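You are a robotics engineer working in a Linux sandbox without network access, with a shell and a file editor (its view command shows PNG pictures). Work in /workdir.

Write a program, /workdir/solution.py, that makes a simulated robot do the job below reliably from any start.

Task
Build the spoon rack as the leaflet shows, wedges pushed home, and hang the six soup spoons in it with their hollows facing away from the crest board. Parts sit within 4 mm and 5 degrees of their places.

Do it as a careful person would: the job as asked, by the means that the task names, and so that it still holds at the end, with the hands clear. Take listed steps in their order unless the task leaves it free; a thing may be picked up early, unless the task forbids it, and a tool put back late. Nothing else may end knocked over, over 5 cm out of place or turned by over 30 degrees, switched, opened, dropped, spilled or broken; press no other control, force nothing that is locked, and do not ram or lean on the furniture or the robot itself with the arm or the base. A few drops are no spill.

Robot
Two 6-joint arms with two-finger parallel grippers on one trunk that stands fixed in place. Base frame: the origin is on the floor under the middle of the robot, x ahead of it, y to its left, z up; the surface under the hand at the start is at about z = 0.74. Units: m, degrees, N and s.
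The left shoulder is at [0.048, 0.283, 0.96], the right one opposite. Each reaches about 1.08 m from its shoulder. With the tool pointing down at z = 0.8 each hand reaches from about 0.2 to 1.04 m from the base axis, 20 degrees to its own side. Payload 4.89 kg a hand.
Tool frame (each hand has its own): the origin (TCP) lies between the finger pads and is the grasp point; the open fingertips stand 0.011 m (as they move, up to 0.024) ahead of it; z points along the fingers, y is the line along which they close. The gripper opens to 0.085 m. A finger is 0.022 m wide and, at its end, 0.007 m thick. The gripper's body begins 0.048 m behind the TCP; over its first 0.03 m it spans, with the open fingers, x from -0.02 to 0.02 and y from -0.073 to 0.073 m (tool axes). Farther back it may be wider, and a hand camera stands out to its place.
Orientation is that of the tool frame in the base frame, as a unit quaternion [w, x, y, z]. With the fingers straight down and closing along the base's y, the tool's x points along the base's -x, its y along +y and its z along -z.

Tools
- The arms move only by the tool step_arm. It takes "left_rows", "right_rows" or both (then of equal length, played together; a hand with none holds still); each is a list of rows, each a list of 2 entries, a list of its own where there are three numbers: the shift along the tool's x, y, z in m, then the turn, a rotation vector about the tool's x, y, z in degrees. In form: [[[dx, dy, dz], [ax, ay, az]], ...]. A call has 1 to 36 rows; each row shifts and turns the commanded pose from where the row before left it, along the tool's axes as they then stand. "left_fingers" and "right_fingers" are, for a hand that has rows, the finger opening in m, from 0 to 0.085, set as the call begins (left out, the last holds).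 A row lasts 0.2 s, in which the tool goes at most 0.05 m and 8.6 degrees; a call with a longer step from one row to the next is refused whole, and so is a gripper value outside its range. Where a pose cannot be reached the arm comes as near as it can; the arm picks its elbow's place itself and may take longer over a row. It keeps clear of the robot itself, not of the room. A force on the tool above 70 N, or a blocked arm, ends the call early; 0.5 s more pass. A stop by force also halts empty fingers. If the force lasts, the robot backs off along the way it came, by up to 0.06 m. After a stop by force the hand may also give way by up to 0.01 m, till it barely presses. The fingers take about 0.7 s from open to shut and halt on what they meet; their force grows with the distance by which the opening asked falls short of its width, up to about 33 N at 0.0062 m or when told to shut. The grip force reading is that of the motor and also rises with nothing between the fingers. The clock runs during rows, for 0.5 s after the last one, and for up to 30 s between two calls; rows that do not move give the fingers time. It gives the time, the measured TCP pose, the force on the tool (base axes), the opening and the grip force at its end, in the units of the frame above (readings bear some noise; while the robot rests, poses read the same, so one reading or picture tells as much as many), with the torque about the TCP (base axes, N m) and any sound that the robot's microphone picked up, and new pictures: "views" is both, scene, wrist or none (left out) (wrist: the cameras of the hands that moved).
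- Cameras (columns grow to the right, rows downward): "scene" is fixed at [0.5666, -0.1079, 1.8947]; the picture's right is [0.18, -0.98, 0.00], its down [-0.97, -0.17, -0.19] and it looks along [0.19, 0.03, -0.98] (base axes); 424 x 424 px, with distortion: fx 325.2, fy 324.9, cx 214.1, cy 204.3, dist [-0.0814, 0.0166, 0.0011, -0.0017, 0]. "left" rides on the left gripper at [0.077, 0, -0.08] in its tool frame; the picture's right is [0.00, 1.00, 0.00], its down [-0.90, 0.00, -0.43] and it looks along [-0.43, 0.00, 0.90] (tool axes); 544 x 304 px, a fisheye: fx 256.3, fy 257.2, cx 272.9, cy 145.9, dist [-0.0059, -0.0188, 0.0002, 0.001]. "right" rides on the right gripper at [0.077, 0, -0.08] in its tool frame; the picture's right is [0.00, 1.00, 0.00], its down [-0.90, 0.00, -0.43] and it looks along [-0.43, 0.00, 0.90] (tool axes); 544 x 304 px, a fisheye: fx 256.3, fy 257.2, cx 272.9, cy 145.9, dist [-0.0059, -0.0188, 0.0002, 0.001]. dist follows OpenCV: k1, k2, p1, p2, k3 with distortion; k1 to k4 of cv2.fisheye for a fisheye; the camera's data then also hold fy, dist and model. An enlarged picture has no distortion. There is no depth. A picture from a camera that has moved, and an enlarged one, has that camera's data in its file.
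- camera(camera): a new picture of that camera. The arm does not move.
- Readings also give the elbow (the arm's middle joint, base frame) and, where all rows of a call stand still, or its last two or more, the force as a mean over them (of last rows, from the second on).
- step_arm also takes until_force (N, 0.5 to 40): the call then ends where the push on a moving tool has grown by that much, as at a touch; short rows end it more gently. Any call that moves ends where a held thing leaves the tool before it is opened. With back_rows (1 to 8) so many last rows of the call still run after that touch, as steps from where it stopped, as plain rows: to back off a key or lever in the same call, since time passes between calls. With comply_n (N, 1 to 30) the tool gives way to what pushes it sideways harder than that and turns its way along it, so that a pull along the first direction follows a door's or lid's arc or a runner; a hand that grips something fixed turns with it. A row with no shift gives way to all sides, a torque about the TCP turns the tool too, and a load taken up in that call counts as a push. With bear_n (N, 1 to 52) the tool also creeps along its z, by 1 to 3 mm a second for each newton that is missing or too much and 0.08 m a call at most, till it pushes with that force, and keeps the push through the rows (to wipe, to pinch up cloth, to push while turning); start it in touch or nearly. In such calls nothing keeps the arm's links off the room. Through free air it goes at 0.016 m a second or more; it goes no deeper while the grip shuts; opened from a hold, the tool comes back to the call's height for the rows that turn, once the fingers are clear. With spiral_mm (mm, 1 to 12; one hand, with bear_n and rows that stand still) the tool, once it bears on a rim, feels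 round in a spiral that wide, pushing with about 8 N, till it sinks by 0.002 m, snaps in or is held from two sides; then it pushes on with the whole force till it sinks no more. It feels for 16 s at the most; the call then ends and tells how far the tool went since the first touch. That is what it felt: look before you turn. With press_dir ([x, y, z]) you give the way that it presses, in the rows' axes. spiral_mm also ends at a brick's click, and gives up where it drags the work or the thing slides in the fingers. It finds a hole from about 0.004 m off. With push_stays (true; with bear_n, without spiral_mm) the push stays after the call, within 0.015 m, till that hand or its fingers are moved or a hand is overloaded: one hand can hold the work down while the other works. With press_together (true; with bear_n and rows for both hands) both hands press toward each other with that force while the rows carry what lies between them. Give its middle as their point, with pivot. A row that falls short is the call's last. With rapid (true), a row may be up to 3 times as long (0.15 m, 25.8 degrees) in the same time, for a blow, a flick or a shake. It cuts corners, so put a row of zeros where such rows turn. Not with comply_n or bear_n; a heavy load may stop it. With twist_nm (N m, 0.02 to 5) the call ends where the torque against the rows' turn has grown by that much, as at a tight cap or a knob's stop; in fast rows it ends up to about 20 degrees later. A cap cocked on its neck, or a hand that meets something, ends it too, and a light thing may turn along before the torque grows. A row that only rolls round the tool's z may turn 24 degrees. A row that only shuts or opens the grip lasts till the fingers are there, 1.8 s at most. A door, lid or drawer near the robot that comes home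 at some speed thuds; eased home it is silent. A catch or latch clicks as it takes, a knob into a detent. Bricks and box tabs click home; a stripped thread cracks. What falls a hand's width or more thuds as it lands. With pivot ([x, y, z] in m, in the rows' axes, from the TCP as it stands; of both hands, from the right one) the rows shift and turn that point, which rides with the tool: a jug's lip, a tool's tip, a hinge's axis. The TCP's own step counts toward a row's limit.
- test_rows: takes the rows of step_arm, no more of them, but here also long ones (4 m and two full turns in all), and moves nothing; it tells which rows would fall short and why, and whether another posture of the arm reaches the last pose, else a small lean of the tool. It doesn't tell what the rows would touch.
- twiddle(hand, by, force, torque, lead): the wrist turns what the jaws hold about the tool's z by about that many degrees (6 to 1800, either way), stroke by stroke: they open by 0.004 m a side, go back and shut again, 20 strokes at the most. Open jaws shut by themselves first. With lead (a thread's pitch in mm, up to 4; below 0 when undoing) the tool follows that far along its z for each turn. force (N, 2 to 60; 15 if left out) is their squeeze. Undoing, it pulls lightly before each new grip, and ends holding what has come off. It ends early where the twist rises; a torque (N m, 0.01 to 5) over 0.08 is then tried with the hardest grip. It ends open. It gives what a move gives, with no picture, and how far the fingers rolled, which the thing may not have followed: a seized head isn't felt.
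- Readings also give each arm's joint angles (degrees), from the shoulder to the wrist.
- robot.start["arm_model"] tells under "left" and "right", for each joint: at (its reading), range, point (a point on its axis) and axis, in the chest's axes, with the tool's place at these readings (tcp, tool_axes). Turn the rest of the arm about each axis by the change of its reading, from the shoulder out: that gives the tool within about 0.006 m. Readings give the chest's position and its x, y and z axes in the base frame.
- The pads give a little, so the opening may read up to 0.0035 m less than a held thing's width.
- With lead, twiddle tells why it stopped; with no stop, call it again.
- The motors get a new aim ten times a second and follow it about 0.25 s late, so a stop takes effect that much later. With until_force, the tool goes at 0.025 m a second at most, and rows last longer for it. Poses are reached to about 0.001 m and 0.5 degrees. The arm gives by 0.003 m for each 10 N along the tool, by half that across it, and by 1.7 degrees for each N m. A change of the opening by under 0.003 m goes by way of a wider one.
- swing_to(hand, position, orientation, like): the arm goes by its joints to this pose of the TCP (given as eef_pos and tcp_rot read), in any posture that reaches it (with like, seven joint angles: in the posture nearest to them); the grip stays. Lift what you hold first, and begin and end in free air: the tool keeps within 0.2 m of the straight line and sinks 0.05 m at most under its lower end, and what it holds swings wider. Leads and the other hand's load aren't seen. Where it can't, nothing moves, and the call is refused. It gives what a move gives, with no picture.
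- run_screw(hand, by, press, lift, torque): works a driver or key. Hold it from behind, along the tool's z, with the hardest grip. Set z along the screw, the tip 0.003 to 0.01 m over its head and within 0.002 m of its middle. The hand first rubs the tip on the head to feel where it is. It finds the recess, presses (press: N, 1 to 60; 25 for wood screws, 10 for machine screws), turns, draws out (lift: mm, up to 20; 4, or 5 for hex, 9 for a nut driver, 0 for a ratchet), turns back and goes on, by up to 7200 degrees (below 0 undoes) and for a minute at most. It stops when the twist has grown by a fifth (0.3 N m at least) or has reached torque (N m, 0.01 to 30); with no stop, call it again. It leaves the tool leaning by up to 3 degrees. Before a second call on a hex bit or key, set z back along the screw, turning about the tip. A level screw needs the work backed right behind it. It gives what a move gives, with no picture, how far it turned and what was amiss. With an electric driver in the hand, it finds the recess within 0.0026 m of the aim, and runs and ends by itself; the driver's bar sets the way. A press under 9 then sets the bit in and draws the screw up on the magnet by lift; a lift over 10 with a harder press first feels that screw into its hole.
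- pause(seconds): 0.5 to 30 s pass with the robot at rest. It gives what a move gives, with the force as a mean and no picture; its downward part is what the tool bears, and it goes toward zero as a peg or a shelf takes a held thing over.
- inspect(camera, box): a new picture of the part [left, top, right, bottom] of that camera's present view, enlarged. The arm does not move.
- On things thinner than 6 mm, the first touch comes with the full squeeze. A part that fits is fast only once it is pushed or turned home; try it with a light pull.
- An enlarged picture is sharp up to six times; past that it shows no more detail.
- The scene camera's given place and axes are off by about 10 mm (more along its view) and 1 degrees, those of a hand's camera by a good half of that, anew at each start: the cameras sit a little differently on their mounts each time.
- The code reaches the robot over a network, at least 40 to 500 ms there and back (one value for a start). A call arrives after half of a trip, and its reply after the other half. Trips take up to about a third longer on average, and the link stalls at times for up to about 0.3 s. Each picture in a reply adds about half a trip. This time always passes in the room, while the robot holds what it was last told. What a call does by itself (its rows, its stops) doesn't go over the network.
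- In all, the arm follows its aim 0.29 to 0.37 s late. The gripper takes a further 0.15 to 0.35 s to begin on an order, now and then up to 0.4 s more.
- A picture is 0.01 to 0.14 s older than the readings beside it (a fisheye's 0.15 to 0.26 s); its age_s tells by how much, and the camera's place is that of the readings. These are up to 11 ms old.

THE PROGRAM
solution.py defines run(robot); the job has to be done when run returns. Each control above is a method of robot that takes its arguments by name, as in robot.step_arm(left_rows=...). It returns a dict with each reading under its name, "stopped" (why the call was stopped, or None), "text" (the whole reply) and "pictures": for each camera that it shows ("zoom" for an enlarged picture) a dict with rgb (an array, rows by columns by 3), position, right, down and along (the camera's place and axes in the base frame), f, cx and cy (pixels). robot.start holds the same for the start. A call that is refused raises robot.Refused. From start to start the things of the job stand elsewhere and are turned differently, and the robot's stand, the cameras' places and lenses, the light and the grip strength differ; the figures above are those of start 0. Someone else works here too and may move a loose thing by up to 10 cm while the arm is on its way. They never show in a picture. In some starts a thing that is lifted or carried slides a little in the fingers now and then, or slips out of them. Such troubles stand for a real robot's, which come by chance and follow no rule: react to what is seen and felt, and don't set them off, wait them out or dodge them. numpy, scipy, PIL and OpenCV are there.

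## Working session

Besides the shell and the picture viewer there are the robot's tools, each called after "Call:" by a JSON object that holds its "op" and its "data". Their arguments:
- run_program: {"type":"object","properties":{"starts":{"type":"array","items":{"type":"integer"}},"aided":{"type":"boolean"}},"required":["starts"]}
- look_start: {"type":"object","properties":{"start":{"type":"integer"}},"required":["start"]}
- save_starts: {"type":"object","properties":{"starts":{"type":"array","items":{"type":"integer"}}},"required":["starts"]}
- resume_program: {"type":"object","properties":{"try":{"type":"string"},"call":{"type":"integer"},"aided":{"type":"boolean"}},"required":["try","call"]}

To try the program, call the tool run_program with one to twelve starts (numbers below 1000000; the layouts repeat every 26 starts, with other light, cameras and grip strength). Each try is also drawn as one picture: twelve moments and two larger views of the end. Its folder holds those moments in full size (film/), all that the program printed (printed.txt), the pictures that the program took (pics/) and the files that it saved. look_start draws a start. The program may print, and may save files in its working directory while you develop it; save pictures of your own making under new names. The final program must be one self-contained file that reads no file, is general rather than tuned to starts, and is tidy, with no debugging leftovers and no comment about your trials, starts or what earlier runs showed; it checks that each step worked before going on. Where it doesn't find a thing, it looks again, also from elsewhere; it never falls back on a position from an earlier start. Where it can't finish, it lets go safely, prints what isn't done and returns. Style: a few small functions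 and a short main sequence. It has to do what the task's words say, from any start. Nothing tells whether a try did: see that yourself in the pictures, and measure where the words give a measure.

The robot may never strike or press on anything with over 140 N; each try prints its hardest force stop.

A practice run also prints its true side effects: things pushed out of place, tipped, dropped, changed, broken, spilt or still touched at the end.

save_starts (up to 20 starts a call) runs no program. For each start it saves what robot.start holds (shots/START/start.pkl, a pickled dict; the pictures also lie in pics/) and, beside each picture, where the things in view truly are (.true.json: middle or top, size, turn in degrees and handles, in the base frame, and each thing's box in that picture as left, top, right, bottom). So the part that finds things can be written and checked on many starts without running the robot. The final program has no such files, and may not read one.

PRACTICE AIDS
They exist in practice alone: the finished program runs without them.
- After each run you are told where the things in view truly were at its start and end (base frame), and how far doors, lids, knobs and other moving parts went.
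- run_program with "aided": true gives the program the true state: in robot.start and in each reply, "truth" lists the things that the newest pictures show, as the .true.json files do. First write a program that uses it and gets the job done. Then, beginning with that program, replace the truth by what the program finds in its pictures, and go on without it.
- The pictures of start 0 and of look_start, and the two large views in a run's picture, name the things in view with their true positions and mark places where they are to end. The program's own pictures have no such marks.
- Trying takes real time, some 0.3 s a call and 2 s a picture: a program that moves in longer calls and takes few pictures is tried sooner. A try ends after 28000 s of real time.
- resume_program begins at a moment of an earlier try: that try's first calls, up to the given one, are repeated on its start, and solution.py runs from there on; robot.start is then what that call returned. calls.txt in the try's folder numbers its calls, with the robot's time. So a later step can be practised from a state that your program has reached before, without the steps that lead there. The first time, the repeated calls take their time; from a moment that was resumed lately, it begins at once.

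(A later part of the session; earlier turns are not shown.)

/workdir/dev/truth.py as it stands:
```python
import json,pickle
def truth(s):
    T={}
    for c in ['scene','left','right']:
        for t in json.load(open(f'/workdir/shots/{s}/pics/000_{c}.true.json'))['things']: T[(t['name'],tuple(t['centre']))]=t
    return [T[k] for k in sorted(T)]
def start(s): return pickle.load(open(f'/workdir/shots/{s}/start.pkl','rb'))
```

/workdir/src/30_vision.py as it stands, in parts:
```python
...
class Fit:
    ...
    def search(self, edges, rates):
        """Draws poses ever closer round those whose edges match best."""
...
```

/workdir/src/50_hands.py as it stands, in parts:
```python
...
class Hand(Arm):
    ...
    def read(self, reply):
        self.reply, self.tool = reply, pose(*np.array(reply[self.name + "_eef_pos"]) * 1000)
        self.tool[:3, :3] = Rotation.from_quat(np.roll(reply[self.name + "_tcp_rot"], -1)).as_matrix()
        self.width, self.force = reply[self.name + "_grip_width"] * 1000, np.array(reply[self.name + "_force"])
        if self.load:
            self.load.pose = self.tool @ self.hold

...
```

```bash
cd /workdir && cat dev/debug.py dev/load.py dev/fake.py dev/ex.py dev/sum.py tmp/d1.py dev/build.sh
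```

```text
import pickle, time as _time, traceback
np.set_printoptions(precision=1, suppress=True, linewidth=220)
LOG, PK = open("log.txt", "w"), open("log.pkl", "wb")
STATE = dict(room=None, calls=0, views=0)
def say(*a): LOG.write(" ".join(str(x) for x in a) + "\n"); LOG.flush()
def keep(**d): pickle.dump(d, PK); PK.flush()
SH = {"rack foot": FOOT, "rack side": SIDE, "rack shelf": SHELF, "wedge": WEDGE, "crest board": CREST, "short cherry soup spoon": SHORT_SPOON, "long ash soup spoon": LONG_SPOON}
def sname(shape): return shape.name + ("%d" % shape.high[1] if shape in UNDERLAYS else "")
def gname(g): return 'w%.0f at%s lean%.0f tw%.0f bank%d cam%s' % (g.width, (g.hold[:3, 3] + g.hold[:3, 2] * fingertip(g.width)).round().astype(int), tilt(g.hold @ pose(rx=180)), abs(numbers(g.pose @ inv(g.hold))[5]), g.bank, g.hold[:2, 0].round())
_step = Hand.follow
def _logged(self, poses, opening=None, **options):
    STATE["room"] = self.room; STATE["calls"] += (len(poses) + 35) // 36
    if self.load and len(poses) > 7: say("     carry z", [int(carry(p @ self.hold, self.load.shape.centre)[2] - BENCH) for p in poses[::max(len(poses) // 10, 1)]])
    try: return _step(self, poses, opening, **options)
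    finally:
        if options.get("views") is None:
            say("    ", self.name[0], "#%d t%.0f" % (STATE["calls"], self.reply["time_s"]), "n%d" % len(poses), "" if opening is None else "open %.1f" % opening, options or "", "at", self.tool[:3, 3],
                "err", self.tool[:3, 3] - self.aim[:3, 3], "%.1f" % apart(self.tool, self.aim)[1], "F", self.force, "w%.1f" % self.width,
                (self.reply["stopped"] or "")[:70], [l for l in self.reply["text"].split("\n") if "out of reach" in l] or "", self.reply.get("sound") or "")
Hand.follow = _logged
_view = Hand.view
def _viewed(self, picture):
    view = _view(self, picture)
    view.truth = self.reply.get("truth"); view.index = STATE["views"]; STATE["views"] += 1
    keep(picture=dict(picture, rgb=cv2.imencode(".png", picture["rgb"])[1]), tcp=view.tool[:3, 3], hand=self.name, width=self.width, bench=self.lens.bench, error=self.lens.error, truth=view.truth,
         poses=[(sname(t.shape), t.pose) for t in self.room.things], load=self.load and self.room.things.index(self.load), frame=self.room.bench, length=self.room.length)
    return view
Hand.view = _viewed
def true_of(thing, views):
    found = [t for v in views[-1:] for t in (getattr(v, "truth", None) or []) if SH.get(t["name"]) is thing.shape]
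    if not found: return ""
    t = min(found, key=lambda t: norm(np.array(t["centre"]) * 1000 - thing.centre))
    turn = (t["yaw"] - yaw(thing.pose) + 90) % 180 - 90
    return "TRUE-belief %s yaw %.1f tilt %.0f/%.0f" % (np.array(t["centre"]) * 1000 - thing.centre, turn, t["tilt"], tilt(thing.pose))
_fit = Fit.__init__
def _fitted(self, things, views, *a, **k):
    _fit(self, things, views, *a, **k)
    if STATE.get("verbose"):
        t = things[0]
        say("   fit", t.shape.name + "+" * (len(things) > 1), [getattr(v, "index", -1) for v in views], "sup %.2f seen %.0f" % (self.support, self.seen), self.state, true_of(t, views),
            "roll %.0f afloat %.1f" % (roll(t.pose), afloat(STATE["room"], t)) if t.shape.bowl and tilt(t.pose) < 70 else "")
        keep(index=getattr(views[-1], "index", -1), fitted=[(sname(t.shape), t.pose) for t in things])
Fit.__init__ = _fitted
def _wrap(name, describe=lambda *a: "", verbose=None):
    inner = globals()[name]
    def outer(*a, **k):
        say("==" if name in ("fill", "place_foot", "review", "build") else " -", name, describe(*a), "#%d cpu%.0f" % (STATE["calls"], _time.process_time()))
        before = STATE.get("verbose")
        if verbose is not None: STATE["verbose"] = verbose
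        try: return inner(*a, **k)
        except Trouble as e:
            if name in ("build", "place_foot", "review"): say("!! TROUBLE", e)
            raise
        finally:
            STATE["verbose"] = before
            if name == "review": save_room(a[0], "room_review%d.pkl" % STATE["calls"]); say("  found", " ".join("%s%s" % (t.shape.name[:2], t.centre.round().astype(int)) for t in a[0].things if t.shape in LOOSE and not t.seat))
    globals()[name] = outer
_wrap("fill", lambda room, seat: "%d %s" % (SEATS.index(seat), seat.name), True)
_wrap("place_foot", verbose=True); _wrap("build", verbose=True); _wrap("review", verbose=False)
_wrap("locate", lambda room, thing, hand: "%s %s" % (thing.shape.name, thing.centre))
_wrap("grasp", lambda room, m, v: "%s %s %s cost %.1f %s" % (m.thing.shape.name, m.hand.name, gname(m.grip), m.cost, "to seat" if m.seat else "to %s" % numbers(m.target)[[0, 1, 5]]))
_wrap("verify", lambda room, t, v: t.shape.name); _wrap("peck", lambda room, m, a, b: "%s %s" % (a, b))
for _n in ("insert", "put_down", "drag", "push_home", "finish", "regrip"): _wrap(_n)
def rack_truth(views, shape):
    T = views and views[-1].truth or []
    foot = [t for t in T if t["name"] == "rack foot"]
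    if not foot: return
    room = STATE["room"]; site = min((pose(*np.array(foot[0]["centre"]) * 1000 + 11 * Z, rz=foot[0]["yaw"] + a) for a in (0, 180)), key=lambda p: apart(p, room.rack[0].pose)[1])
    say("  TRUE rack:", " ".join("%s%s y%.0f t%.0f" % (t["name"].split()[-1][:2], carry(inv(site), np.array(t["centre"]) * 1000), (t["yaw"] - yaw(site) + 180) % 360 - 180, t["tilt"]) for t in T if SH.get(t["name"]) is shape and t["centre"][2] > 0.8 and abs(carry(inv(site), np.array(t["centre"]) * 1000)[0]) < 150))
_verify = verify
def verify(room, thing, views):
    try: return _verify(room, thing, views)
    finally: rack_truth(views, thing.shape)
def save_room(room, name):
    pickle.dump(dict(bench=room.bench, length=room.length, clutter=room.layers[1][0].values < 0, things=[(sname(t.shape), t.pose) for t in room.things], seats=[SEATS.index(t.seat) if t.seat else None for t in room.things], ready=[h.lens.calibrated for h in room.hands]), open(name, "wb"))
_survey = survey
def survey(room):
    try: _survey(room)
    except Trouble as e: say("!! TROUBLE", e); raise
    save_room(room, "room.pkl")
    say("explored", [(t.shape.name[:2]) for t in room.things], [(h.lens.calibrated, h.lens.error) for h in room.hands])
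_run = run
def run(robot):
    try: _run(robot)
    except Exception as e:
        say("!! ENDED", traceback.format_exc()); print("ENDED", repr(e)[:200])
    finally: say("end cpu%.0f" % _time.process_time())
SKIP = set()
_empty = empty_seats
def empty_seats(room, seats): return [s for s in _empty(room, seats) if s not in SKIP]
def persist(room, step, *arguments):
    setbacks = []
    while True:
        try:
            if setbacks and step is not survey: review(room, (0, 120, 250)[len(setbacks) % 3])
            return step(room, *arguments)
        except Trouble as trouble:
            setbacks.append((len(room.rack), len(SKIP)))
            if setbacks.count(setbacks[-1]) > 3:
                seat = (empty_seats(room, arguments[0]) + [None])[0] if arguments else None
                if not seat or seat.shape not in SMALL or room.loads() or len(SKIP) > 1: raise
                SKIP.add(seat); say("!! SKIPPED", seat.name)
import glob,sys
sys.path.insert(0,'/workdir/dev')
for _f in sorted(glob.glob('/workdir/src/*.py')): exec(compile(open(_f).read(),_f,'exec'))
from truth import *
from PIL import Image
import time
np.set_printoptions(precision=2,suppress=True,linewidth=170)
SH={'rack foot':FOOT,'rack side':SIDE,'rack shelf':SHELF,'wedge':WEDGE,'crest board':CREST,'short cherry soup spoon':SHORT_SPOON,'long ash soup spoon':LONG_SPOON}
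def true_things(T):
    out=[]
    for t in T:
        s=SH[t['name']]; c=np.array(t['centre'])*1000
        a=t['yaw']+(180 if s in(WEDGE,LONG_SPOON,SHORT_SPOON) else 0)
        th=Thing(s,pose(*c,rz=a)@pose(*-s.centre)); th.tilt=t['tilt']; out.append(th)
    return out
def draw(view,things,others=(),scale=1,colour=(255,0,255)):
    im=cv2.resize(view.picture['rgb'],None,fx=scale,fy=scale,interpolation=cv2.INTER_CUBIC)
    for t in things:
        e=Edges(view,[t],[o for o in list(things)+list(others) if o is not t],2)
        for p in e.pixels: cv2.circle(im,tuple(np.rint(((p+.5)*scale-.5)*16).astype(int)),10,colour,-1,cv2.LINE_AA,4)
    return im
def montage(ims,cols,out='/workdir/tmp/a.png'):
    w=max(i.shape[1] for i in ims); rows=[]
    for k in range(0,len(ims),cols):
        h=max(i.shape[0] for i in ims[k:k+cols]); r=np.zeros((h,w*cols,3),np.uint8)
        for j,i in enumerate(ims[k:k+cols]): r[:i.shape[0],j*w:j*w+i.shape[1]]=i
        rows.append(r)
    Image.fromarray(np.vstack(rows)).save(out)
import pickle
NAMES={s.name:s for s in (FOOT,SIDE,SHELF,WEDGE,CREST,LONG_SPOON,SHORT_SPOON,STAND)}
NAMES.update({s.name+"%d"%s.high[1]:s for s in UNDERLAYS})
class _L: pass
def records(run):
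    f=open(glob.glob(f'/workdir/runs/{run}/log.pkl')[0],'rb'); R=[]
    while True:
        try: R.append(pickle.load(f))
        except Exception: break
    if 'views' in R[0]: return R[0]['views']
    V=[r for r in R if 'picture' in r]
    for r in R:
        if 'index' in r: V[r['index']].setdefault('fitted',[]).extend(r['fitted'])
    return V
class logged:
    def __init__(self,run): self.R=records(run); self.C={}
    def __len__(self): return len(self.R)
    def __getitem__(self,i):
        if isinstance(i,slice): return [self[k] for k in range(len(self.R))[i]]
        if i not in self.C:
            v=self.R[i]; l=_L(); l.bench=v['bench']; l.error=v['error']; p=dict(v['picture'])
            if p['rgb'].ndim<3: p['rgb']=cv2.imdecode(p['rgb'],1)
            w=View(p,l,v['tcp'],gripper_balls(v['width'])[:-4]) if v['hand']!='scene' else View(p,l)
            w.things=[Thing(NAMES[n],p) for n,p in v['poses'] if n in NAMES]; w.truth=v['truth']; w.hand=v['hand']; w.fitted=[Thing(NAMES[n],p) for n,p in v.get('fitted',[])]; w.load=v.get('load'); w.index=i; w.frame=v.get('frame'); self.C[i]=w
        return self.C[i]
def survey_log(run, calibrated=True):
    D=pickle.load(open(glob.glob(f'/workdir/runs/{run}/log.pkl')[0],'rb')); lenses={}; V=[]
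    for v in D['views']:
        if v['hand'] not in lenses:
            l=lenses[v['hand']]=_L(); l.bench=v['bench']; l.true=[w['error'] for w in D['views'] if w['hand']==v['hand']][-1]
            l.error=l.true.copy() if calibrated else np.zeros(7)
        w=View(v['picture'],lenses[v['hand']],v['tcp'],gripper_balls(v['width'])[:-4]); w.hand=v['hand']; w.truth=v['truth']; w.index=len(V)
        w.things=[Thing(NAMES[n],p) for n,p in v['poses'] if n in NAMES]; V.append(w)
    room=Room.__new__(Room); room.things=[]; room.layers=[]; room.hands=[]; room.bench=D['bench']
    return room,V
S12=[0,1,2,3,5,6,7,8,13,15,16,22]
exec(open('/workdir/dev/fake.py').read())
NAMES[LEAFLET.name]=LEAFLET
def load_room(s,path=None):
    D=pickle.load(open(path or f'/workdir/tmp/room{s}.pkl','rb')); room=Room(Fake(s)); room.bench,room.length,room.wall=D['bench'],D['length'],-30
    room.layers=[blanket(265)]
    for hand in room.hands: hand.withdraw(); hand.lens.calibrated=not(s in(1,16) and hand.name=='right')
    room.wall=30; room.things=[Thing(NAMES[n],p) for n,p in D['things']]
    room.rack=[t for t in room.things if t.shape is FOOT]; room.stock=[t for t in room.things if t.shape in (STAND,SIDE,CREST)]
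    room.layers=[blanket(130,room.length),(Field(D['clutter'],CORNER,CELL),11)]
    for t,k in zip(room.things,D.get('seats',[])):
        if k is not None: t.seat=SEATS[k]; room.rack.append(t)
    return room
def blame(room,hand,tool,opening,skip):
    j=hand.joints(tool); sl=hand.slack(j)
    if sl<2: return -100+sl,'reach j%d'%np.argmin(np.minimum(j-LIMITS[:,0],LIMITS[:,1]-j))+'=%.0f'%j[np.argmin(np.minimum(j-LIMITS[:,0],LIMITS[:,1]-j))]
    b=np.r_[hand.chain(j)[1],placed(tool,gripper_balls(opening))]; loc=carry(inv(room.bench),b[:,:3]); c={'bench':loc[:,2],'wall':loc[:,1]+room.wall}
    for k,(f,h) in enumerate(room.layers): c['layer%d'%k]=extruded(f(loc),loc[:,2]-h)
    for k,t in enumerate(room.things):
        if t not in skip: c[t.shape.name+str(k)]=t.distance(b[:,:3])
    for o in room.hands:
        if o is not hand:
            idle=o.idle; c['other arm']=(spatial.distance.cdist(b[:,:3],idle[:,:3])-idle[:,3]).min(1)-15
    n=min(c,key=lambda n:(c[n]-b[:,3]).min()); g=c[n]-b[:,3]; i=g.argmin()
    return g[i],'%s ball%d(r%.0f) sl%.0f'%(n,i,b[i,3],sl)
def why(room,shape,place,lift,skip,top=3):
    out=[]; G=GRIPS[shape]
    for hand in room.hands:
        for g in G.each:
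            t=place@g.pose; r=[blame(room,hand,x,g.opening,skip) for x in (t,t@pose(z=-BACK),shifted(t,lift))]
            k=int(np.argmin([r[0][0],r[1][0]-6,r[2][0]-6])); out.append((r[k][0]-6*(k>0),'%s %s k%d %s'%(hand.name[0],gname(g),k,r[k][1])))
    return ' | '.join('%.0f %s'%o for o in sorted(out,reverse=True)[:top])
def gname(g): return 'w%.0f at%s lean%.0f tw%.0f b%d'%(g.width,(g.hold[:3,3]+g.hold[:3,2]*fingertip(g.width)).round().astype(int),tilt(g.hold@pose(rx=180)),abs(numbers(g.pose@inv(g.hold))[5]),g.bank)
def topview(room,extra=()):
    im=np.dstack([(room.layers[1][0].values<0)*120]*3).astype(np.uint8)
    for t,col in [(t,(255,100,0)) for t in room.things]+list(extra):
        for p in (carry(inv(room.bench)@t.pose,t.shape.points)[:,:2]-CORNER)/CELL: cv2.circle(im,tuple(p.astype(int)),0,col,-1)
    im=cv2.copyMakeBorder(im,0,max(0,600-im.shape[0]),0,0,0)[:600]
    return np.ascontiguousarray(im.transpose(1,0,2)[::-1,::-1])
# kinematic fake robot for offline tests of the planning: no physics, pictures are those of the start
class Fake:
    class Refused(Exception): pass
    def __init__(self, s):
        self.start = start(s); self.start["truth"] = truth(s); self.state = dict(self.start); self.rows = 0; self.calls = 0
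    def step_arm(self, **kw):
        self.calls += 1
        for n in ("left", "right"):
            if n + "_rows" in kw:
                T = pose(*np.array(self.state[n + "_eef_pos"]) * 1000); T[:3, :3] = Rotation.from_quat(np.roll(self.state[n + "_tcp_rot"], -1)).as_matrix()
                assert len(kw[n + "_rows"]) <= 36
                for d, a in kw[n + "_rows"]:
                    assert norm(d) <= .05 and norm(a) <= 8.6, (d, a)
                    T = T @ pose(*np.array(d) * 1000, *a); self.rows += 1
                self.state[n + "_eef_pos"] = (T[:3, 3] / 1000).tolist(); self.state[n + "_tcp_rot"] = np.roll(Rotation.from_matrix(T[:3, :3]).as_quat(), 1).tolist()
                if n + "_fingers" in kw: self.state[n + "_grip_width"] = kw[n + "_fingers"]
                c = T @ MOUNT; p = dict(self.start["pictures"][n]); p.update(position=(c[:3, 3] / 1000).tolist(), right=c[:3, 0], down=c[:3, 1], along=c[:3, 2])
                self.state["pictures"] = {n: p}
        self.state["time_s"] = self.rows * .2 + self.calls * .8; self.state["stopped"] = None; self.state["text"] = ""
        return dict(self.state)
# ex.py run pattern [n-th] [back-to pattern] : compact excerpt of a log ending at a pattern
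import sys,re
L=open('/workdir/runs/%s/log.txt'%sys.argv[1]).read().split('\n')
i=[k for k,l in enumerate(L) if re.search(sys.argv[2],l)][int(sys.argv[3]) if sys.argv[3:] else 0]
back=sys.argv[4] if sys.argv[4:] else '^ - grasp'
j,i=(i,i+int(back[1:])) if back[0]=='+' else (max(k for k in range(i) if re.search(back,L[k])),i)
for l in L[j:i+1]:
    if 'carry z' in l or ('fit foot' in l and 'F' not in sys.argv[5:]): continue
    l=re.sub(r'stopped in row (\d+) \(\w+ hand\): the force on the tool.*',r'STOP\1',l.replace("{'until_force': ","{")); l=re.sub(r' +',' ',l).replace('[ ','[').replace('TRUE-belief','T')
    print(l[:170])
# compact summary of run logs: python dev/sum.py 017 [starts]
import sys,glob,re
for d in sorted(glob.glob('/workdir/runs/%s_start*'%sys.argv[1]),key=lambda d:int(d.split('start')[-1])):
    s=d.split('start')[-1]
    if sys.argv[2:] and s not in sys.argv[2:]: continue
    try: L=open(d+'/log.txt').read().split('\n')
    except OSError: continue
    out=[]; k=0; last={}; t=0; prev=''
    for l in L:
        m=re.search(r' t(\d+) n',l); t=m.group(1) if m else t
        if l.startswith('== fill'): out.append(' '+l.split()[2]+':')
        elif l.startswith('== review'): out.append('(rev)')
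        elif l.startswith(' - grasp'):
            m=re.search(r'(left|right) w(\d+).*lean(\d+) tw(\d+) bank(-?\d+).*cost (\S+) to (seat)?',l); out.append('%s%s%s%s%s'%(m.group(1)[0].upper(),m.group(3),'t' if m.group(4)!='0' else '','b' if m.group(5)!='0' else '','' if m.group(7) else '>'))
        elif l.startswith(' - insert'): k=0
        elif l.startswith(' - peck'): k+=1; out.append('+' if k>1 else '')
        elif l.startswith(' - push_home') and not prev.startswith(' - peck'): out.append('^')
        elif l.startswith('!!'): out.append('['+re.sub(r'\b(the|TROUBLE|cherry|ash|spoon) ?','',l[3:])[:38]+']')
        elif 'TRUE rack' in l:
            for p in re.findall(r'(\w\w)\[([^\]]*)\] y(\S+) t(\d+)',l):
                x,y,z=map(float,p[1].split()); last[p[0],round(x/50),round(y/25)]=(x,y,z,int(p[3]))
        if l.startswith(' - '): prev=l
        if 'out of reach' in l and l.startswith('    '): out.append('{reach}')
        if 'thud' in l: out.append('{thud}')
    print(s,'t=%s'%t,''.join(out),L[-2][:12] if len(L)>1 else '')
    print('    we',[(abs(v[0]),v[3]) for k,v in last.items() if k[0]=='we'],'sp',[(int(v[2]),v[3]-90) for k,v in last.items() if k[0]=='sp'])
# dry run of the whole plan with perfect perception on a kinematic fake robot
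exec(open('/workdir/dev/load.py').read())
class Fit:
    def __init__(s,*a,**k): s.support=s.merit=1; s.seen=100; s.motion=np.eye(4); s.state=np.zeros(6)
    def place(s,x): pass
def best_fit(room,things,views,starts,spread,borne=False,pivot=None):
    things[0].pose=starts[0]
    return Fit()
def review(room,offset=0): pass
Hand.view=lambda self,p: type('V',(),dict(eye=carry(self.tool,MOUNT[:3,3]),tool=self.tool))
_grasp=grasp
def grasp(room,move,views):
    g=move.hand.grip; move.hand.grip=lambda o: g(o or move.grip.width)
    print('   %s %s %s %.1f %s'%(move.thing.shape.name[:7],move.hand.name[0],gname(move.grip),move.cost,'seat' if move.seat else 'to %s'%numbers(move.target)[[0,1,5]].round()),flush=True) if VERB else OUT.append('%s%s%.0f%s'%(move.thing.shape.name[:2],move.hand.name[0].upper(),move.cost,'' if move.seat else '>'))
    _grasp(room,move,views); del move.hand.grip
_fill=fill
def fill(room,seat):
    try: _fill(room,seat)
    except Trouble as e:
        OUT.append('[%s]'%e)
        for h in room.hands: h.load=None
        if any(t.seat is seat for t in room.rack): return
        for t in room.things:
            if t.shape is seat.shape and not t.seat: t.pose=room.rack[0].pose@seat.pose; t.seat=seat; room.rack.append(t); break
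def persist(room,step,*a):
    try: step(room,*a)
    except Trouble as e: OUT.append('[%s]'%e)
VERB=sys.argv[1]=='v'
_route=Hand.route
def route(self,goal,opening=0):
    t=time.time(); P=_route(self,goal,opening)
    if self.load and P and VERB:
        L=np.array([placed(inv(self.room.bench)@p@self.hold,self.load.shape.balls)[:,:3] for p in P]); k=np.linspace(0,len(P)-1,12).astype(int)
        print('       %.1fs n%d low'%(time.time()-t,len(P)),L[k,:,2].min(1).astype(int),'x',L[k,:,0].mean(1).astype(int))
    return P
Hand.route=route
def build(room,seats):
    for seat in empty_seats(room,seats): fill(room,seat)

for s in map(int,sys.argv[2:]):
    room=load_room(s); OUT=[]; t0=time.time(); orient=survey=lambda *a: None; Room0=Room; Room=lambda r: room
    run(room.hands[0].robot); Room=Room0; print(s,'sim%.0f cpu%.0f'%(room.hands[0].robot.state['time_s'],time.time()-t0),' '.join(OUT),flush=True)
#!/bin/bash
# usage: dev/build.sh [extra files...]
cd /workdir; python - "$@" <<'P'
import glob,sys
parts=[open(f).read().strip('\n') for f in sorted(glob.glob('src/*.py'))+sys.argv[1:]]
open('solution.py','w').write('\n\n\n'.join(parts)+'\n')
P
python -m py_compile solution.py && wc -l solution.py; rm -rf __pycache__
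```

```bash
cd /workdir && cat dev/sub.py && python dev/sum.py 019 | cut -c1-700
```

```text
def sub(p,*pairs):
    p='/workdir/src/'+p; s=open(p).read()
    for a,b in zip(pairs[::2],pairs[1::2]):
        assert s.count(a)==1,(p,a,s.count(a)); s=s.replace(a,b)
    open(p,'w').write(s)
26 t=1769 R16> 0:L20 1:L0+++ 2:L10 3:L20(rev) 4:L0>R50 5:L30+ 6:L0>R40 7:L0>L10 8:L50 9:R0 10:R0 11:R30 12:R10++++++++ 13:R0>L10 14:R40t>L10 end cpu385
    we [(99.8, 0), (99.8, 0), (99.5, 0), (99.1, 0)] sp [(144, 1), (144, 0), (144, 0), (98, -2), (98, -8), (98, -6)]
27 t=1706  0:L0 1:L0 2:L0 3:L10(rev) 4:L50[fingers did not get hold of wedge](rev) 4:L50[fingers did not get hold of wedge](rev) 4:L50 5:L50++++[a wedge did not go in](rev) 5:L50 6:L0 7:L0 8:L0++ 9:L10 10:L10 11:L0>L10 12:L30 13:L20 14:L20 end cpu419
    we [(100.2, 0), (99.0, 0), (99.2, 0), (99.1, 0)] sp [(145, -6), (145, -8), (144, -1), (99, -16), (99, -15), (99, -12)]
28 t=1834 R33>R0>R16>R16> 0:R30+ 1:L10 2:L20 3:R40[shelf slipped out of right hand](rev) 3:R40(rev) 4:R50+ 5:L30 6:R0 7:L10 8:L60 9:R0 10:L0 11:R40 12:R10 13:R10 14:R24t>R10 end cpu453
    we [(99.4, 1), (98.8, 0), (99.1, 1), (98.1, 1)] sp [(144, 0), (144, -1), (144, 0), (98, -3), (98, -7), (99, -8)]
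29 t=2700 R10>R16> 0:R30 1:L10++ 2:R0 3:R10(rev) 4:R30 5:L50 6:L10>R10++++[a wedge did not go in](rev) 6:L12>[fingers did not get hold of wedge](rev) 6:L45t>R10 7:[a wedge was not found](rev) 7:[a wedge was not found](rev) 7:L78>L10+ 8:L50 9:R0 10:[a long was not found](rev) 10:R24>L0 11:R40t>L0 12:R10 13:L10 14:R12t>[fingers did not get hold of short ](rev) 14:R12t>[fingers did not get hold of short ](rev) 14:R12t>[fingers did not get hold of short ](rev) 14:R12t>[fingers did not get hold of short ][SKIPPED a short ](rev) end cpu780
    we [(99.4, 0), (98.6, 0), (100.1, 1), (98.0, 180)] sp [(144, -1), (144, -2), (144, 0), (144, 2), (98, -8), (98, -7)]
30 t=2103  0:L20 1:L0 2:L0 3:R10(rev) 4:R50 5:[wedge is not where it was](rev) 5:L30^^^ 6:L0>R10 7:[a wedge was not found](rev)^^^ 7:L20++++[a wedge did not go in](rev) 7:L10+ 8:L50 9:R0 10:R0 11:R20 12:R10 13:R12>L10 14:R24>L10++ end cpu449
    we [(99.0, 0), (129.0, 0), (99.0, 0), (100.0, 0), (99.0, 1)] sp [(144, 2), (144, 2), (144, -2), (98, -3), (98, -8), (98, -6)]
31 t=1713  0:L30++++ 1:L10 2:R0 3:R20(rev) 4:R40 5:[wedge is not where it was](rev) 5:L30 6:L0>R10 7:L20[wedge slipped out of left hand](rev) 7:L20 8:L60+ 9:R0 10:R0+ 11:R30 12:R10 13:R30 14:R10++ end cpu395
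    we [(99.7, 0), (99.3, 0), (99.8, 0), (99.3, 0)] sp [(144, 1), (144, 0), (144, -1), (98, -5), (99, -16), (99, -4)]
32 t=1790 R0> 0:L40 1:L10+ 2:R10 3:L40+(rev) 4:L0>R50 5:L40 6:L0>R40 7:L20+ 8:L60 9:R20>L0 10:R30 11:R48>L0 12:[short is not where it was](rev) 12:R10 13:R24t>L10++ 14:R10 end cpu408
    we [(98.9, 1), (99.7, 0), (99.6, 0), (99.0, 1)] sp [(144, 5), (145, -5), (144, 1), (145, -5), (98, -7), (98, -5), (99, -5)]
33 t=2060 L0>R16>R16> 0:L40 1:L10 2:L10 3:L40(rev) 4:R50 5:L0>L50 6:L0>R40 7:[no grip brings wedge nearer to its pla](rev) 7:[no grip brings wedge nearer to its pla](rev) 7:[no grip brings wedge nearer to its pla](rev) 7:[no grip brings wedge nearer to its pla][SKIPPED a wedge](rev) 8:L60 9:R0 10:R0 11:R0 12:R0>L10++ 13:R0>L10 14:R40t>L10 end cpu599
    we [(100.5, 0), (98.1, 0), (100.2, 0)] sp [(144, 2), (144, -1), (144, 0), (98, -6), (98, -9), (99, -10)]
35 t=1848  0:R30 1:L10 2:R0 3:R20(rev) 4:R50 5:L50 6:L0>R10 7:L0>L20[wedge slipped out of left hand](rev) 7:L20 8:R60 9:R0 10:R0 11:R20 12:R30 13:R16>L10++ 14:R16>L10[short slipped out of left hand](rev) 14:R10 end cpu462
    we [(99.7, 0), (99.5, 0), (98.6, 1), (99.6, 0)] sp [(144, 3), (144, 0), (144, -1), (99, -17), (98, -10), (99, -4)]
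36 t=2367  0:L30 1:L10 2:R0[shelf slipped out of right hand](rev) 2:[no grip brings shelf nearer to its pla](rev) 2:R30 3:R20+(rev) 4:[wedge is not where it was](rev) 4:L0>R40+ 5:L30+ 6:L0>R10+ 7:L0>L10 8:L50+++++++++++[crest board did not go in](rev) 8: 9:R0 10:R30 11:R40 12:R10 13:R16>[short slipped out of right hand](rev) 13:R10>R10 14:R33t>R10 end cpu611
    we [(99.5, 0), (100.6, 0), (99.6, 0), (97.5, 1), (100.5, 0)] sp [(144, 3), (145, -5), (144, -1), (99, -6), (98, -7), (98, -6)]
39 t=2317 R0> 0:R0+ 1:R0 2:R10 3:R0++(rev) 4:R50 5:R30+ 6:R0>R10++++[a wedge did not go in](rev) 6:R10[fingers did not get hold of wedge](rev) 6:R10[fingers did not get hold of wedge](rev) 6:R12t>R10 7:R0t>R10^ 8:R0 9:R20 10:R10 11:R45t>[fingers did not get hold of long ](rev) 11:[a long was not found](rev) 11:R12>R10 12:R20 13:R24>R10 14:R10++ end cpu592
    we [(99.8, 0), (99.1, 0), (98.8, 0), (98.6, 1)] sp [(144, 1), (144, 2), (144, 2), (99, -12), (98, -5), (99, -11)]
41 t=1440 [short is not where it was](rev)R10>L16> 0:L20 1:L0 2:L0 3:R20+(rev) 4:R50 5:L50 6:L0>R10 7:L12>L10 8:L50[crest board slipped out of left hand](rev) 8:[crest board is not where it was](rev) 8:[crest board is not where it was](rev) 8:[crest board is not where it was] end cpu454
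    we [(99.2, 1), (98.1, 1), (99.4, 1), (96.9, 0)] sp []
```

```bash
cd /workdir && python dev/ex.py 019_start29 '^ - grasp wedge' 2 +42 | cut -c1-150; echo; python dev/ex.py 019_start30 '^ - verify wedge' 1 +32 | cut -c1-150
```

```text
 - grasp wedge left w13 at[-20 0 -2] lean10 tw0 bank0 cam[1. -0.] cost 2.5 to [668.4 290.3 100.6] #290 cpu220
 l #291 t802 n16 open 29.0 at [738.6 423.4 805.7] err [-1.1 -1.6 -1.2] 0.1 F [-0.5 0.7 0.9] w28.7 
 fit wedge [81] sup 0.87 seen 43 [0.3 -0.4 -0.3 0. -0. 0.5] T [0.2 -0. 0.3] yaw -0.8 tilt 0/0 
 fit wedge [79, 80, 81] sup 0.86 seen 134 [0. -0.2 -0.6 -0.1 -0.3 0.7] T [-0.1 0.1 0.6] yaw -0.9 tilt 0/0 
 fit wedge [79, 80, 81] sup 0.85 seen 134 [-0.2 0. -0. -0. 0. -0. ] T [0.1 0.1 0. ] yaw -0.9 tilt 0/0 
 l #293 t806 n7 {5} at [736.1 427.1 780.5] err [0.7 1.1 -1.6] 0.2 F [0.2 0.2 0.4] w28.7 
 l #294 t808 n1 {5} at [734.8 424.4 781.4] err [0.1 -0.2 -1.3] 0.4 F [0.5 -0.1 0.4] w28.7 
 l #295 t809 n5 {5} at [732.4 424.3 767.7] err [0.1 -0.1 -1.2] 0.4 F [0.5 -0.6 0.8] w28.7 
 l #296 t811 n1 open 0.0 at [732.4 424.3 767.6] err [0.1 -0.1 -1.3] 0.1 F [-0.2 0. 0.8] w14.2 
 l #297 t813 n6 at [732.7 425.4 802.1] err [0.4 1. -0.8] 0.1 F [-0.8 1.4 1. ] w14.2 
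 - put_down #297 cpu222
 l #298 t817 n14 at [674.3 266.3 801.4] err [1.6 -0.9 -0.2] 0.2 F [0.8 -0.1 0.5] w14.2 
 l #299 t820 n12 {3} at [672.8 268.2 773.3] err [-0.7 1.5 0.1] 0.1 F [-0.1 0.1 0. ] w14.2 STOP12
 l #300 t822 n1 open 35.0 at [672.9 268.1 773.5] err [-0.6 1.4 0.3] 0.1 F [0.1 -0.8 -0.1] w35.4 
 l #301 t823 n4 at [673.5 260.7 811.5] err [-1.2 0.8 -1. ] 0.1 F [-0.6 -0.4 0.6] w35.4 
 - locate wedge [668.4 290.3 746. ] #301 cpu223
 l #302 t828 n14 at [482.6 513. 1115.7] err [-0.8 3.3 -1.1] 0.5 F [-0.4 0.3 0.3] w35.4 
 r #303 t832 n18 at [675.2 255.8 797.4] err [2.5 0.4 1. ] 0.2 F [0.5 0.3 -0.8] w0.1 
 r #305 t837 n13 at [658.5 248.9 789.9] err [-0.8 0.4 -0.2] 0.2 F [0.3 -1.3 -0.3] w0.1 
 fit wedge [82, 83] sup 0.62 seen 104 [0.2 9.8 -0.1 -0.1 0.7 4.2] T [0.3 0.3 0.1] yaw -4.8 tilt 90/1 
 fit wedge [82, 83] sup 0.53 seen 100 [0.9 -10. -0.7 -0. -0.7 2.5] T [0.3 1.4 0.7] yaw -3.1 tilt 90/1 
 fit wedge [82, 83] sup 0.52 seen 104 [-0.1 -0.2 0. -0. -0. 0.2] T [0.4 0.5 -0. ] yaw -4.9 tilt 90/0 
 - grasp wedge right w13 at[-20 0 -2] lean10 tw0 bank0 cam[-1. 0.] cost 0.0 to seat #306 cpu225
 r #307 t844 n18 open 29.0 at [666.6 256.7 805.9] err [0.1 -2.2 -1. ] 0.4 F [0. -0.4 -0.5] w29.1 
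 fit wedge [84] sup 0.53 seen 53 [0.5 0.7 0.6 -0. 0.1 -0.7] T [1.2 0.2 -0.6] yaw -4.3 tilt 90/0 
 fit wedge [82, 83, 84] sup 0.51 seen 162 [0.1 0.6 0.4 -0.1 2. -1.4] T [1. 0.5 -0.4] yaw -3.6 tilt 90/2 
 fit wedge [82, 83, 84] sup 0.41 seen 160 [0.1 0.2 0. -0. -0. -0. ] T [0.9 0.3 -0. ] yaw -3.6 tilt 90/0 
 r #309 t848 n7 {5} at [665.6 264.9 780.1] err [1. 0.5 -1.1] 0.3 F [0.4 -0.2 0.6] w29.1 
 r #310 t849 n1 {5} at [665.1 263.6 782. ] err [1.5 0.4 -0.1] 0.2 F [-0.2 0.3 0.7] w29.1 
 r #311 t850 n1 {5} at [663.8 263.2 781.8] err [0.7 0.2 0.2] 0.3 F [-0.8 0.2 -0.3] w29.1 
 r #312 t852 n5 {5} at [664.4 265.9 771. ] err [1.7 1.1 -0.1] 0.3 F [-0.7 -0.5 0.9] w29.1 STOP5
 r #313 t854 n1 open 0.0 at [664.6 265.1 771.3] err [1.9 0.3 0.2] 0.3 F [0.8 1. 0.6] w12.0 
 r #314 t856 n6 at [662.6 264.4 805.2] err [-0.1 -0.4 0.1] 0.3 F [0.4 -0.8 0. ] w12.0 
 - insert #314 cpu225
 r #315 t863 n27 at [872.2 -253.8 956.7] err [-0.3 2.2 1.4] 0.4 F [0.2 0.7 0.2] w12.0 
 - peck 0 0 #315 cpu226
 fit wedge [85] sup 0.68 seen 28 [-1.5 -0. -1.8 0.1 -2.8 -0.3] T [0.8 -2.9 -3.7] yaw -0.6 tilt 92/3 
 fit wedge [85] sup 0.75 seen 24 [0.8 -0. -8.1 0.2 6.1 0.2] T [0.1 4.5 -5.9] yaw -0.2 tilt 92/6 
 r #317 t866 n6 {5} at [871.7 -237. 945.4] err [1.1 -0.8 1.9] 0.2 F [-0.1 0.7 -0.2] w12.0 

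 - verify wedge #210 cpu188
 fit wedge [71, 72] sup 0.70 seen 61 [0.1 -0.1 0.1 -0.1 -0.1 -0.1] T [0.9 -0.4 -0.1] yaw 0.1 tilt 0/0 
 fit wedge [71, 72] sup 0.72 seen 60 [6.1 -0. 0.1 -0. -0. 0.1] T [0.9 -0.3 -0.1] yaw -0.1 tilt 0/0 
 fit wedge [71, 72] sup 0.34 seen 85 [1.5 0.2 0.7 -0.2 0.2 0.5] T [1.5 10.2 -0.7] yaw -0.5 tilt 0/0 
 fit wedge [71, 72] sup 0.35 seen 102 [-0.1 0.6 0.4 -0.3 -0.2 0.4] T [2.2 17.8 -0.4] yaw -0.4 tilt 0/0 
 TRUE rack: we[97.4 -39.6 106. ] y0 t0
== fill 5 a wedge #210 cpu189
 - locate wedge [661.7 249.4 745.9] #210 cpu190
 r #211 t658 n13 at [470.8 -284.3 1116.7] err [-0.7 1.7 -0.1] 0.3 F [-0.2 0.3 -0.5] w0.1 
 l #212 t661 n13 at [676.8 282.5 795.3] err [1.4 0.8 -1. ] 0.1 F [1.1 0.5 0.3] w54.4 
 l #214 t665 n10 at [653.2 284.9 794.9] err [-1.1 0.4 -0.9] 0.5 F [-1.2 -0.3 0.2] w54.4 
 fit wedge [73, 74] sup 0.51 seen 118 [0.5 0.4 -0.7 -0.7 0.2 9.3] T [-1. 0.1 0.7] yaw -7.8 tilt 0/1 
 fit wedge [73, 74] sup 0.83 seen 115 [0.4 -1.1 -0.1 0.6 -0.6 0.7] T [0.1 -0.3 0.1] yaw 0.7 tilt 0/1 
 fit wedge [73, 74] sup 0.79 seen 115 [-0.2 0.2 -0. -0. 0. 0.5] T [0.3 -0.5 0. ] yaw 0.2 tilt 0/0 
 - grasp wedge left w13 at[-17 0 2] lean30 tw0 bank0 cam[1. -0.] cost 2.1 to seat #215 cpu192
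 l #216 t672 n13 open 29.0 at [706. 266.4 802.9] err [-0.6 -0.6 -0. ] 0.2 F [-0.3 0.7 0.1] w29.3 
 fit wedge [75] sup 0.84 seen 43 [0.5 -0. -0.4 -0. 0. 0.4] T [0.7 -0.3 0.4] yaw -0.2 tilt 0/0 
 fit wedge [73, 74, 75] sup 0.80 seen 158 [0.1 0. -0. 0.7 -0.1 0.5] T [0.4 -0.4 0. ] yaw -0.3 tilt 0/1 
 fit wedge [73, 74, 75] sup 0.79 seen 158 [-0.2 0. 0. -0. -0. -0. ] T [0.5 -0.4 -0. ] yaw -0.3 tilt 0/0 
 l #218 t676 n7 {5} at [694.3 262.8 781.2] err [0.1 -0.1 0.9] 0.2 F [-0.8 -0.9 -0.7] w29.3 
 l #219 t678 n5 {5} at [687. 260.8 769.4] err [-0.6 0.4 1.2] 0.1 F [0.5 0.5 -0.2] w29.3 
 l #220 t679 n1 {5} at [687.2 260.1 767.3] err [-0.8 0.1 0.3] 0.2 F [-0.5 -1. 0.2] w29.3 
 l #221 t680 n1 {5} at [687.5 260.1 768. ] err [-0.6 -0.1 0.3] 0.2 F [-0.1 0.4 0. ] w29.3 
 l #222 t681 n1 open 0.0 at [687.5 260.1 768. ] err [-0.6 -0.1 0.3] 0.2 F [0.1 -0.3 -0.1] w14.4 
 l #223 t683 n6 at [687.2 259.5 802.5] err [-0.9 -0.7 0.8] 0.2 F [0.7 -0.3 -0.8] w14.4 
 - insert #223 cpu193
 l #224 t687 n16 at [802.7 166.6 902.8] err [-0.2 0.3 0.8] 0.3 F [-0.8 -0.4 0.4] w14.4 
 - peck 0 0 #224 cpu193
 fit wedge [76] sup 0.75 seen 32 [-0.9 0.2 0.8 -0.5 -0.8 -0.5] T [0.5 0.2 0.8] yaw -0.1 tilt 0/1 
 fit wedge [76] sup 0.72 seen 32 [-1.8 0.2 1.2 -0.5 0.8 -0.8] T [0.5 0.2 0.8] yaw -0.3 tilt 0/1 
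 l #226 t691 n7 {5} at [802.9 144.7 893.8] err [-0.2 0.7 -0. ] 0.5 F [1. 0.1 0.6] w14.4 
```

```bash
cd /workdir && export OMP_NUM_THREADS=1 OPENBLAS_NUM_THREADS=1 && cat tmp/v.py && python tmp/v.py 019_start29 2 1 82 83 84r 81
```

```text
# v.py run cols scale idx...   (overlay of believed poses at the time of the picture)
exec(open('/workdir/dev/load.py').read())
V=logged(sys.argv[1]); ims=[]
for i in sys.argv[4:]:
    raw=i.endswith('r'); v=V[int(i.rstrip('r'))]
    im=draw(v,[] if raw else v.things,scale=float(sys.argv[3])); cv2.putText(im,i,(5,20),0,.7,(255,0,0),2); ims.append(im)
montage(ims,int(sys.argv[2]))
```

View /workdir/tmp/a.png

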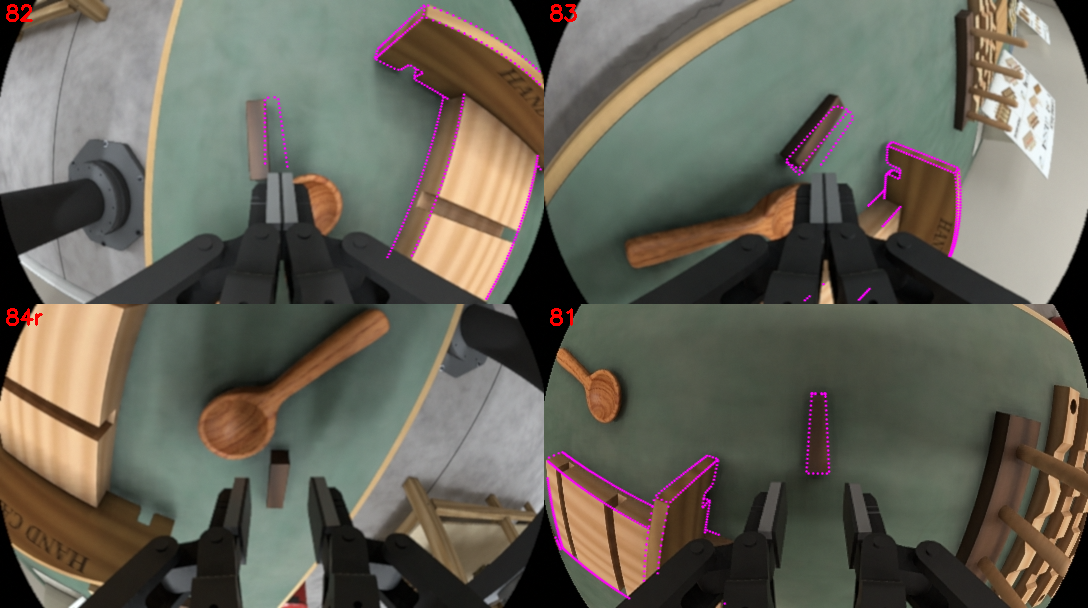

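```bash
cd /workdir && grep -E "found|^ - grasp (short|long)|^== review" runs/019_start29/log.txt | cut -c1-330 | head -24; for s in 30 39; do echo; grep -E "  found|TROUBLE" runs/019_start$s/log.txt | cut -c1-260; done
```

```text
 - grasp short cherry spoon right w25 at[33  0 -3] lean10 tw0 bank0 cam[1. 0.] cost 30.5 to [ 689.4  253.8 -117.8] #42 cpu95
== review  #199 cpu159
  found lo[ 709 -418  761] lo[ 677 -232  760] lo[ 817 -505  749] sh[ 729 -325  756] sh[ 958 -310  749] sp[ 890 -341  743] sp[ 713 -340  743] we[709 423 746] we[617 263 746] we[1065   81  746] we[715 155 746]
== review  #354 cpu229
  found lo[ 709 -418  761] lo[ 677 -232  760] lo[ 817 -505  749] sh[ 729 -325  756] sh[ 958 -310  749] sp[ 890 -341  743] sp[ 713 -340  743] we[737 342 972] we[1065   81  746]
== review  #382 cpu244
  found lo[ 708 -418  760] lo[ 816 -505  748] lo[ 676 -230  756] sh[ 728 -325  756] sh[ 958 -310  750] sp[ 889 -341  743] sp[ 712 -341  743] we[1064   81  747]
!! TROUBLE a wedge was not found
== review  #455 cpu324
  found lo[ 708 -418  761] lo[ 677 -232  760] lo[ 815 -500  757] sh[ 729 -325  756] sh[ 959 -311  747] sp[ 889 -341  743] sp[ 712 -340  743]
!! TROUBLE a wedge was not found
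== review  #477 cpu392
  found lo[ 677 -231  760] sh[ 959 -310  749] sh[ 729 -324  755] sp[ 889 -340  743] sp[ 712 -339  743] we[688 268 749]
 - grasp long ash spoon right w25 at[46  0 -5] lean0 tw0 bank0 cam[ 1. -0.] cost 0.0 to seat #595 cpu487
!! TROUBLE a long spoon was not found
== review  #618 cpu491
  found lo[ 708 -418  760] lo[ 817 -505  748] sh[ 729 -325  756] sh[ 958 -310  750] sh[662 226 752] sp[ 890 -340  743] sp[ 712 -338  743]
 - grasp long ash spoon right w16 at[128   0  -1] lean24 tw0 bank0 cam[1. 0.] cost 5.0 to [ 748.6  419.9 -133.4] #644 cpu539
 - grasp long ash spoon left w25 at[46  0 -5] lean0 tw0 bank0 cam[ 1. -0.] cost 0.0 to seat #661 cpu549
 - grasp long ash spoon right w25 at[39  0  2] lean40 tw25 bank0 cam[1. 0.] cost 6.9 to [ 748.6  419.9 -133.4] #687 cpu561
 - grasp long ash spoon left w25 at[46  0 -5] lean0 tw0 bank0 cam[ 1. -0.] cost 0.0 to seat #704 cpu571
 - grasp short cherry spoon right w25 at[33  0 -3] lean10 tw0 bank0 cam[ 1. -0.] cost 0.0 to seat #730 cpu585
 - grasp short cherry spoon left w25 at[33  0 -3] lean10 tw0 bank0 cam[ 1. -0.] cost 0.1 to seat #755 cpu592
 - grasp short cherry spoon right w24 at[33  0 -3] lean12 tw57 bank0 cam[1. 0.] cost 10.3 to [698.5  97.8 114.8] #780 cpu604

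  found lo[ 714 -336  761] lo[ 728 -472  752] lo[ 703 -253  761] sh[ 849 -471  760] sh[ 890 -295  762] sh[ 936 -500  757] sp[ 890 -373  743] sp[ 718 -336  743] we[659 402 746] we[684 161 747] we[661 249 747] we[912 451 746]
!! TROUBLE the wedge is not where it was
  found lo[ 728 -472  753] lo[ 714 -336  760] lo[ 702 -254  760] sh[ 849 -472  760] sh[ 891 -295  761] sh[ 937 -500  756] sp[ 890 -373  743] sp[ 718 -336  743] we[913 452 746] we[662 249 746]
!! TROUBLE a wedge was not found
  found lo[ 714 -336  762] lo[ 703 -253  761] lo[ 728 -471  752] sh[ 849 -471  760] sh[ 891 -295  762] sh[ 937 -500  756] sp[ 890 -373  743] sp[ 718 -335  743] we[668 481 746]
!! TROUBLE a wedge did not go in
  found lo[ 714 -336  762] lo[ 703 -253  761] lo[ 728 -471  752] sh[ 849 -471  760] sh[ 891 -295  762] sh[ 937 -500  756] sp[ 890 -373  743] sp[ 718 -335  743] we[ 681  508 1034]

  found lo[ 355 -662  761] lo[ 408 -605  761] lo[ 273 -732  758] sh[ 423 -824  761] sh[ 328 -875  757] sh[ 538 -748  752] sp[ 423 -824  743] sp[ 358 -663  743] we[ 975 -184  746] we[ 704 -250  746] we[ 696 -330  746] we[ 946 -580  746]
!! TROUBLE a wedge did not go in
  found lo[ 355 -662  761] lo[ 408 -605  761] lo[ 273 -732  758] sh[ 423 -824  761] sh[ 328 -875  757] sh[ 538 -748  752] sp[ 423 -824  743] sp[ 358 -663  743] we[ 975 -184  746] we[ 970 -285 1032]
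!! TROUBLE the fingers did not get hold of the wedge
  found lo[ 355 -662  761] lo[ 408 -605  761] lo[ 273 -732  758] sh[ 422 -825  759] sh[ 327 -876  754] sh[ 538 -748  750] sp[ 423 -824  743] sp[ 359 -664  743] we[ 974 -184  746] we[ 942 -389  746]
!! TROUBLE the fingers did not get hold of the wedge
  found lo[ 355 -662  759] lo[ 408 -605  760] lo[ 272 -732  756] sh[ 423 -825  758] sh[ 329 -875  756] sh[ 538 -748  749] sp[ 424 -823  743] sp[ 359 -664  743] we[ 974 -184  747] we[ 943 -390  746]
!! TROUBLE the fingers did not get hold of the long ash spoon
  found sh[ 423 -824  761] sh[ 328 -875  757] sh[ 538 -748  750] sp[ 423 -824  743] sp[ 359 -664  743]
!! TROUBLE a long spoon was not found
  found lo[ 268 -729  757] sh[ 423 -825  759] sh[ 538 -749  751] sh[ 328 -876  757] sp[ 423 -824  743] sp[ 358 -664  743]
```

```bash
cd /workdir && export OMP_NUM_THREADS=1 OPENBLAS_NUM_THREADS=1 && cat > tmp/r1.py <<'E'
# r1.py run : list the reviews' view indices
exec(open('/workdir/dev/load.py').read())
def reviews(run):
    L=open(f'/workdir/runs/{run}/log.txt').read().split('\n'); out=[]; last=-1
    import re
    files=sorted(glob.glob(f'/workdir/runs/{run}/room_review*.pkl'),key=lambda f:int(re.findall(r'(\d+)\.pkl',f)[0]))
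    k=0
    for i,l in enumerate(L):
        m=re.search(r'fit .*? \[([\d, ]+)\] sup',l)
        if m: last=max(last,max(map(int,m.group(1).split(','))))
        if l.startswith('== review'):
            if k<len(files): out.append((last+1,files[k]))
            last+=7; k+=1
    return out
if __name__=='__main__' and sys.argv[1:]:
    print(reviews(sys.argv[1]))
E
python tmp/r1.py 019_start29; python tmp/r1.py 019_start39
```

```text
[(58, '/workdir/runs/019_start29/room_review214.pkl'), (90, '/workdir/runs/019_start29/room_review368.pkl'), (100, '/workdir/runs/019_start29/room_review398.pkl'), (119, '/workdir/runs/019_start29/room_review470.pkl'), (129, '/workdir/runs/019_start29/room_review491.pkl'), (170, '/workdir/runs/019_start29/room_review632.pkl'), (214, '/workdir/runs/019_start29/room_review803.pkl'), (230, '/workdir/runs/019_start29/room_review845.pkl'), (243, '/workdir/runs/019_start29/room_review881.pkl'), (256, '/workdir/runs/019_start29/room_review914.pkl')]
[(52, '/workdir/runs/019_start39/room_review186.pkl'), (85, '/workdir/runs/019_start39/room_review324.pkl'), (95, '/workdir/runs/019_start39/room_review353.pkl'), (110, '/workdir/runs/019_start39/room_review388.pkl'), (172, '/workdir/runs/019_start39/room_review611.pkl'), (182, '/workdir/runs/019_start39/room_review631.pkl')]
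```

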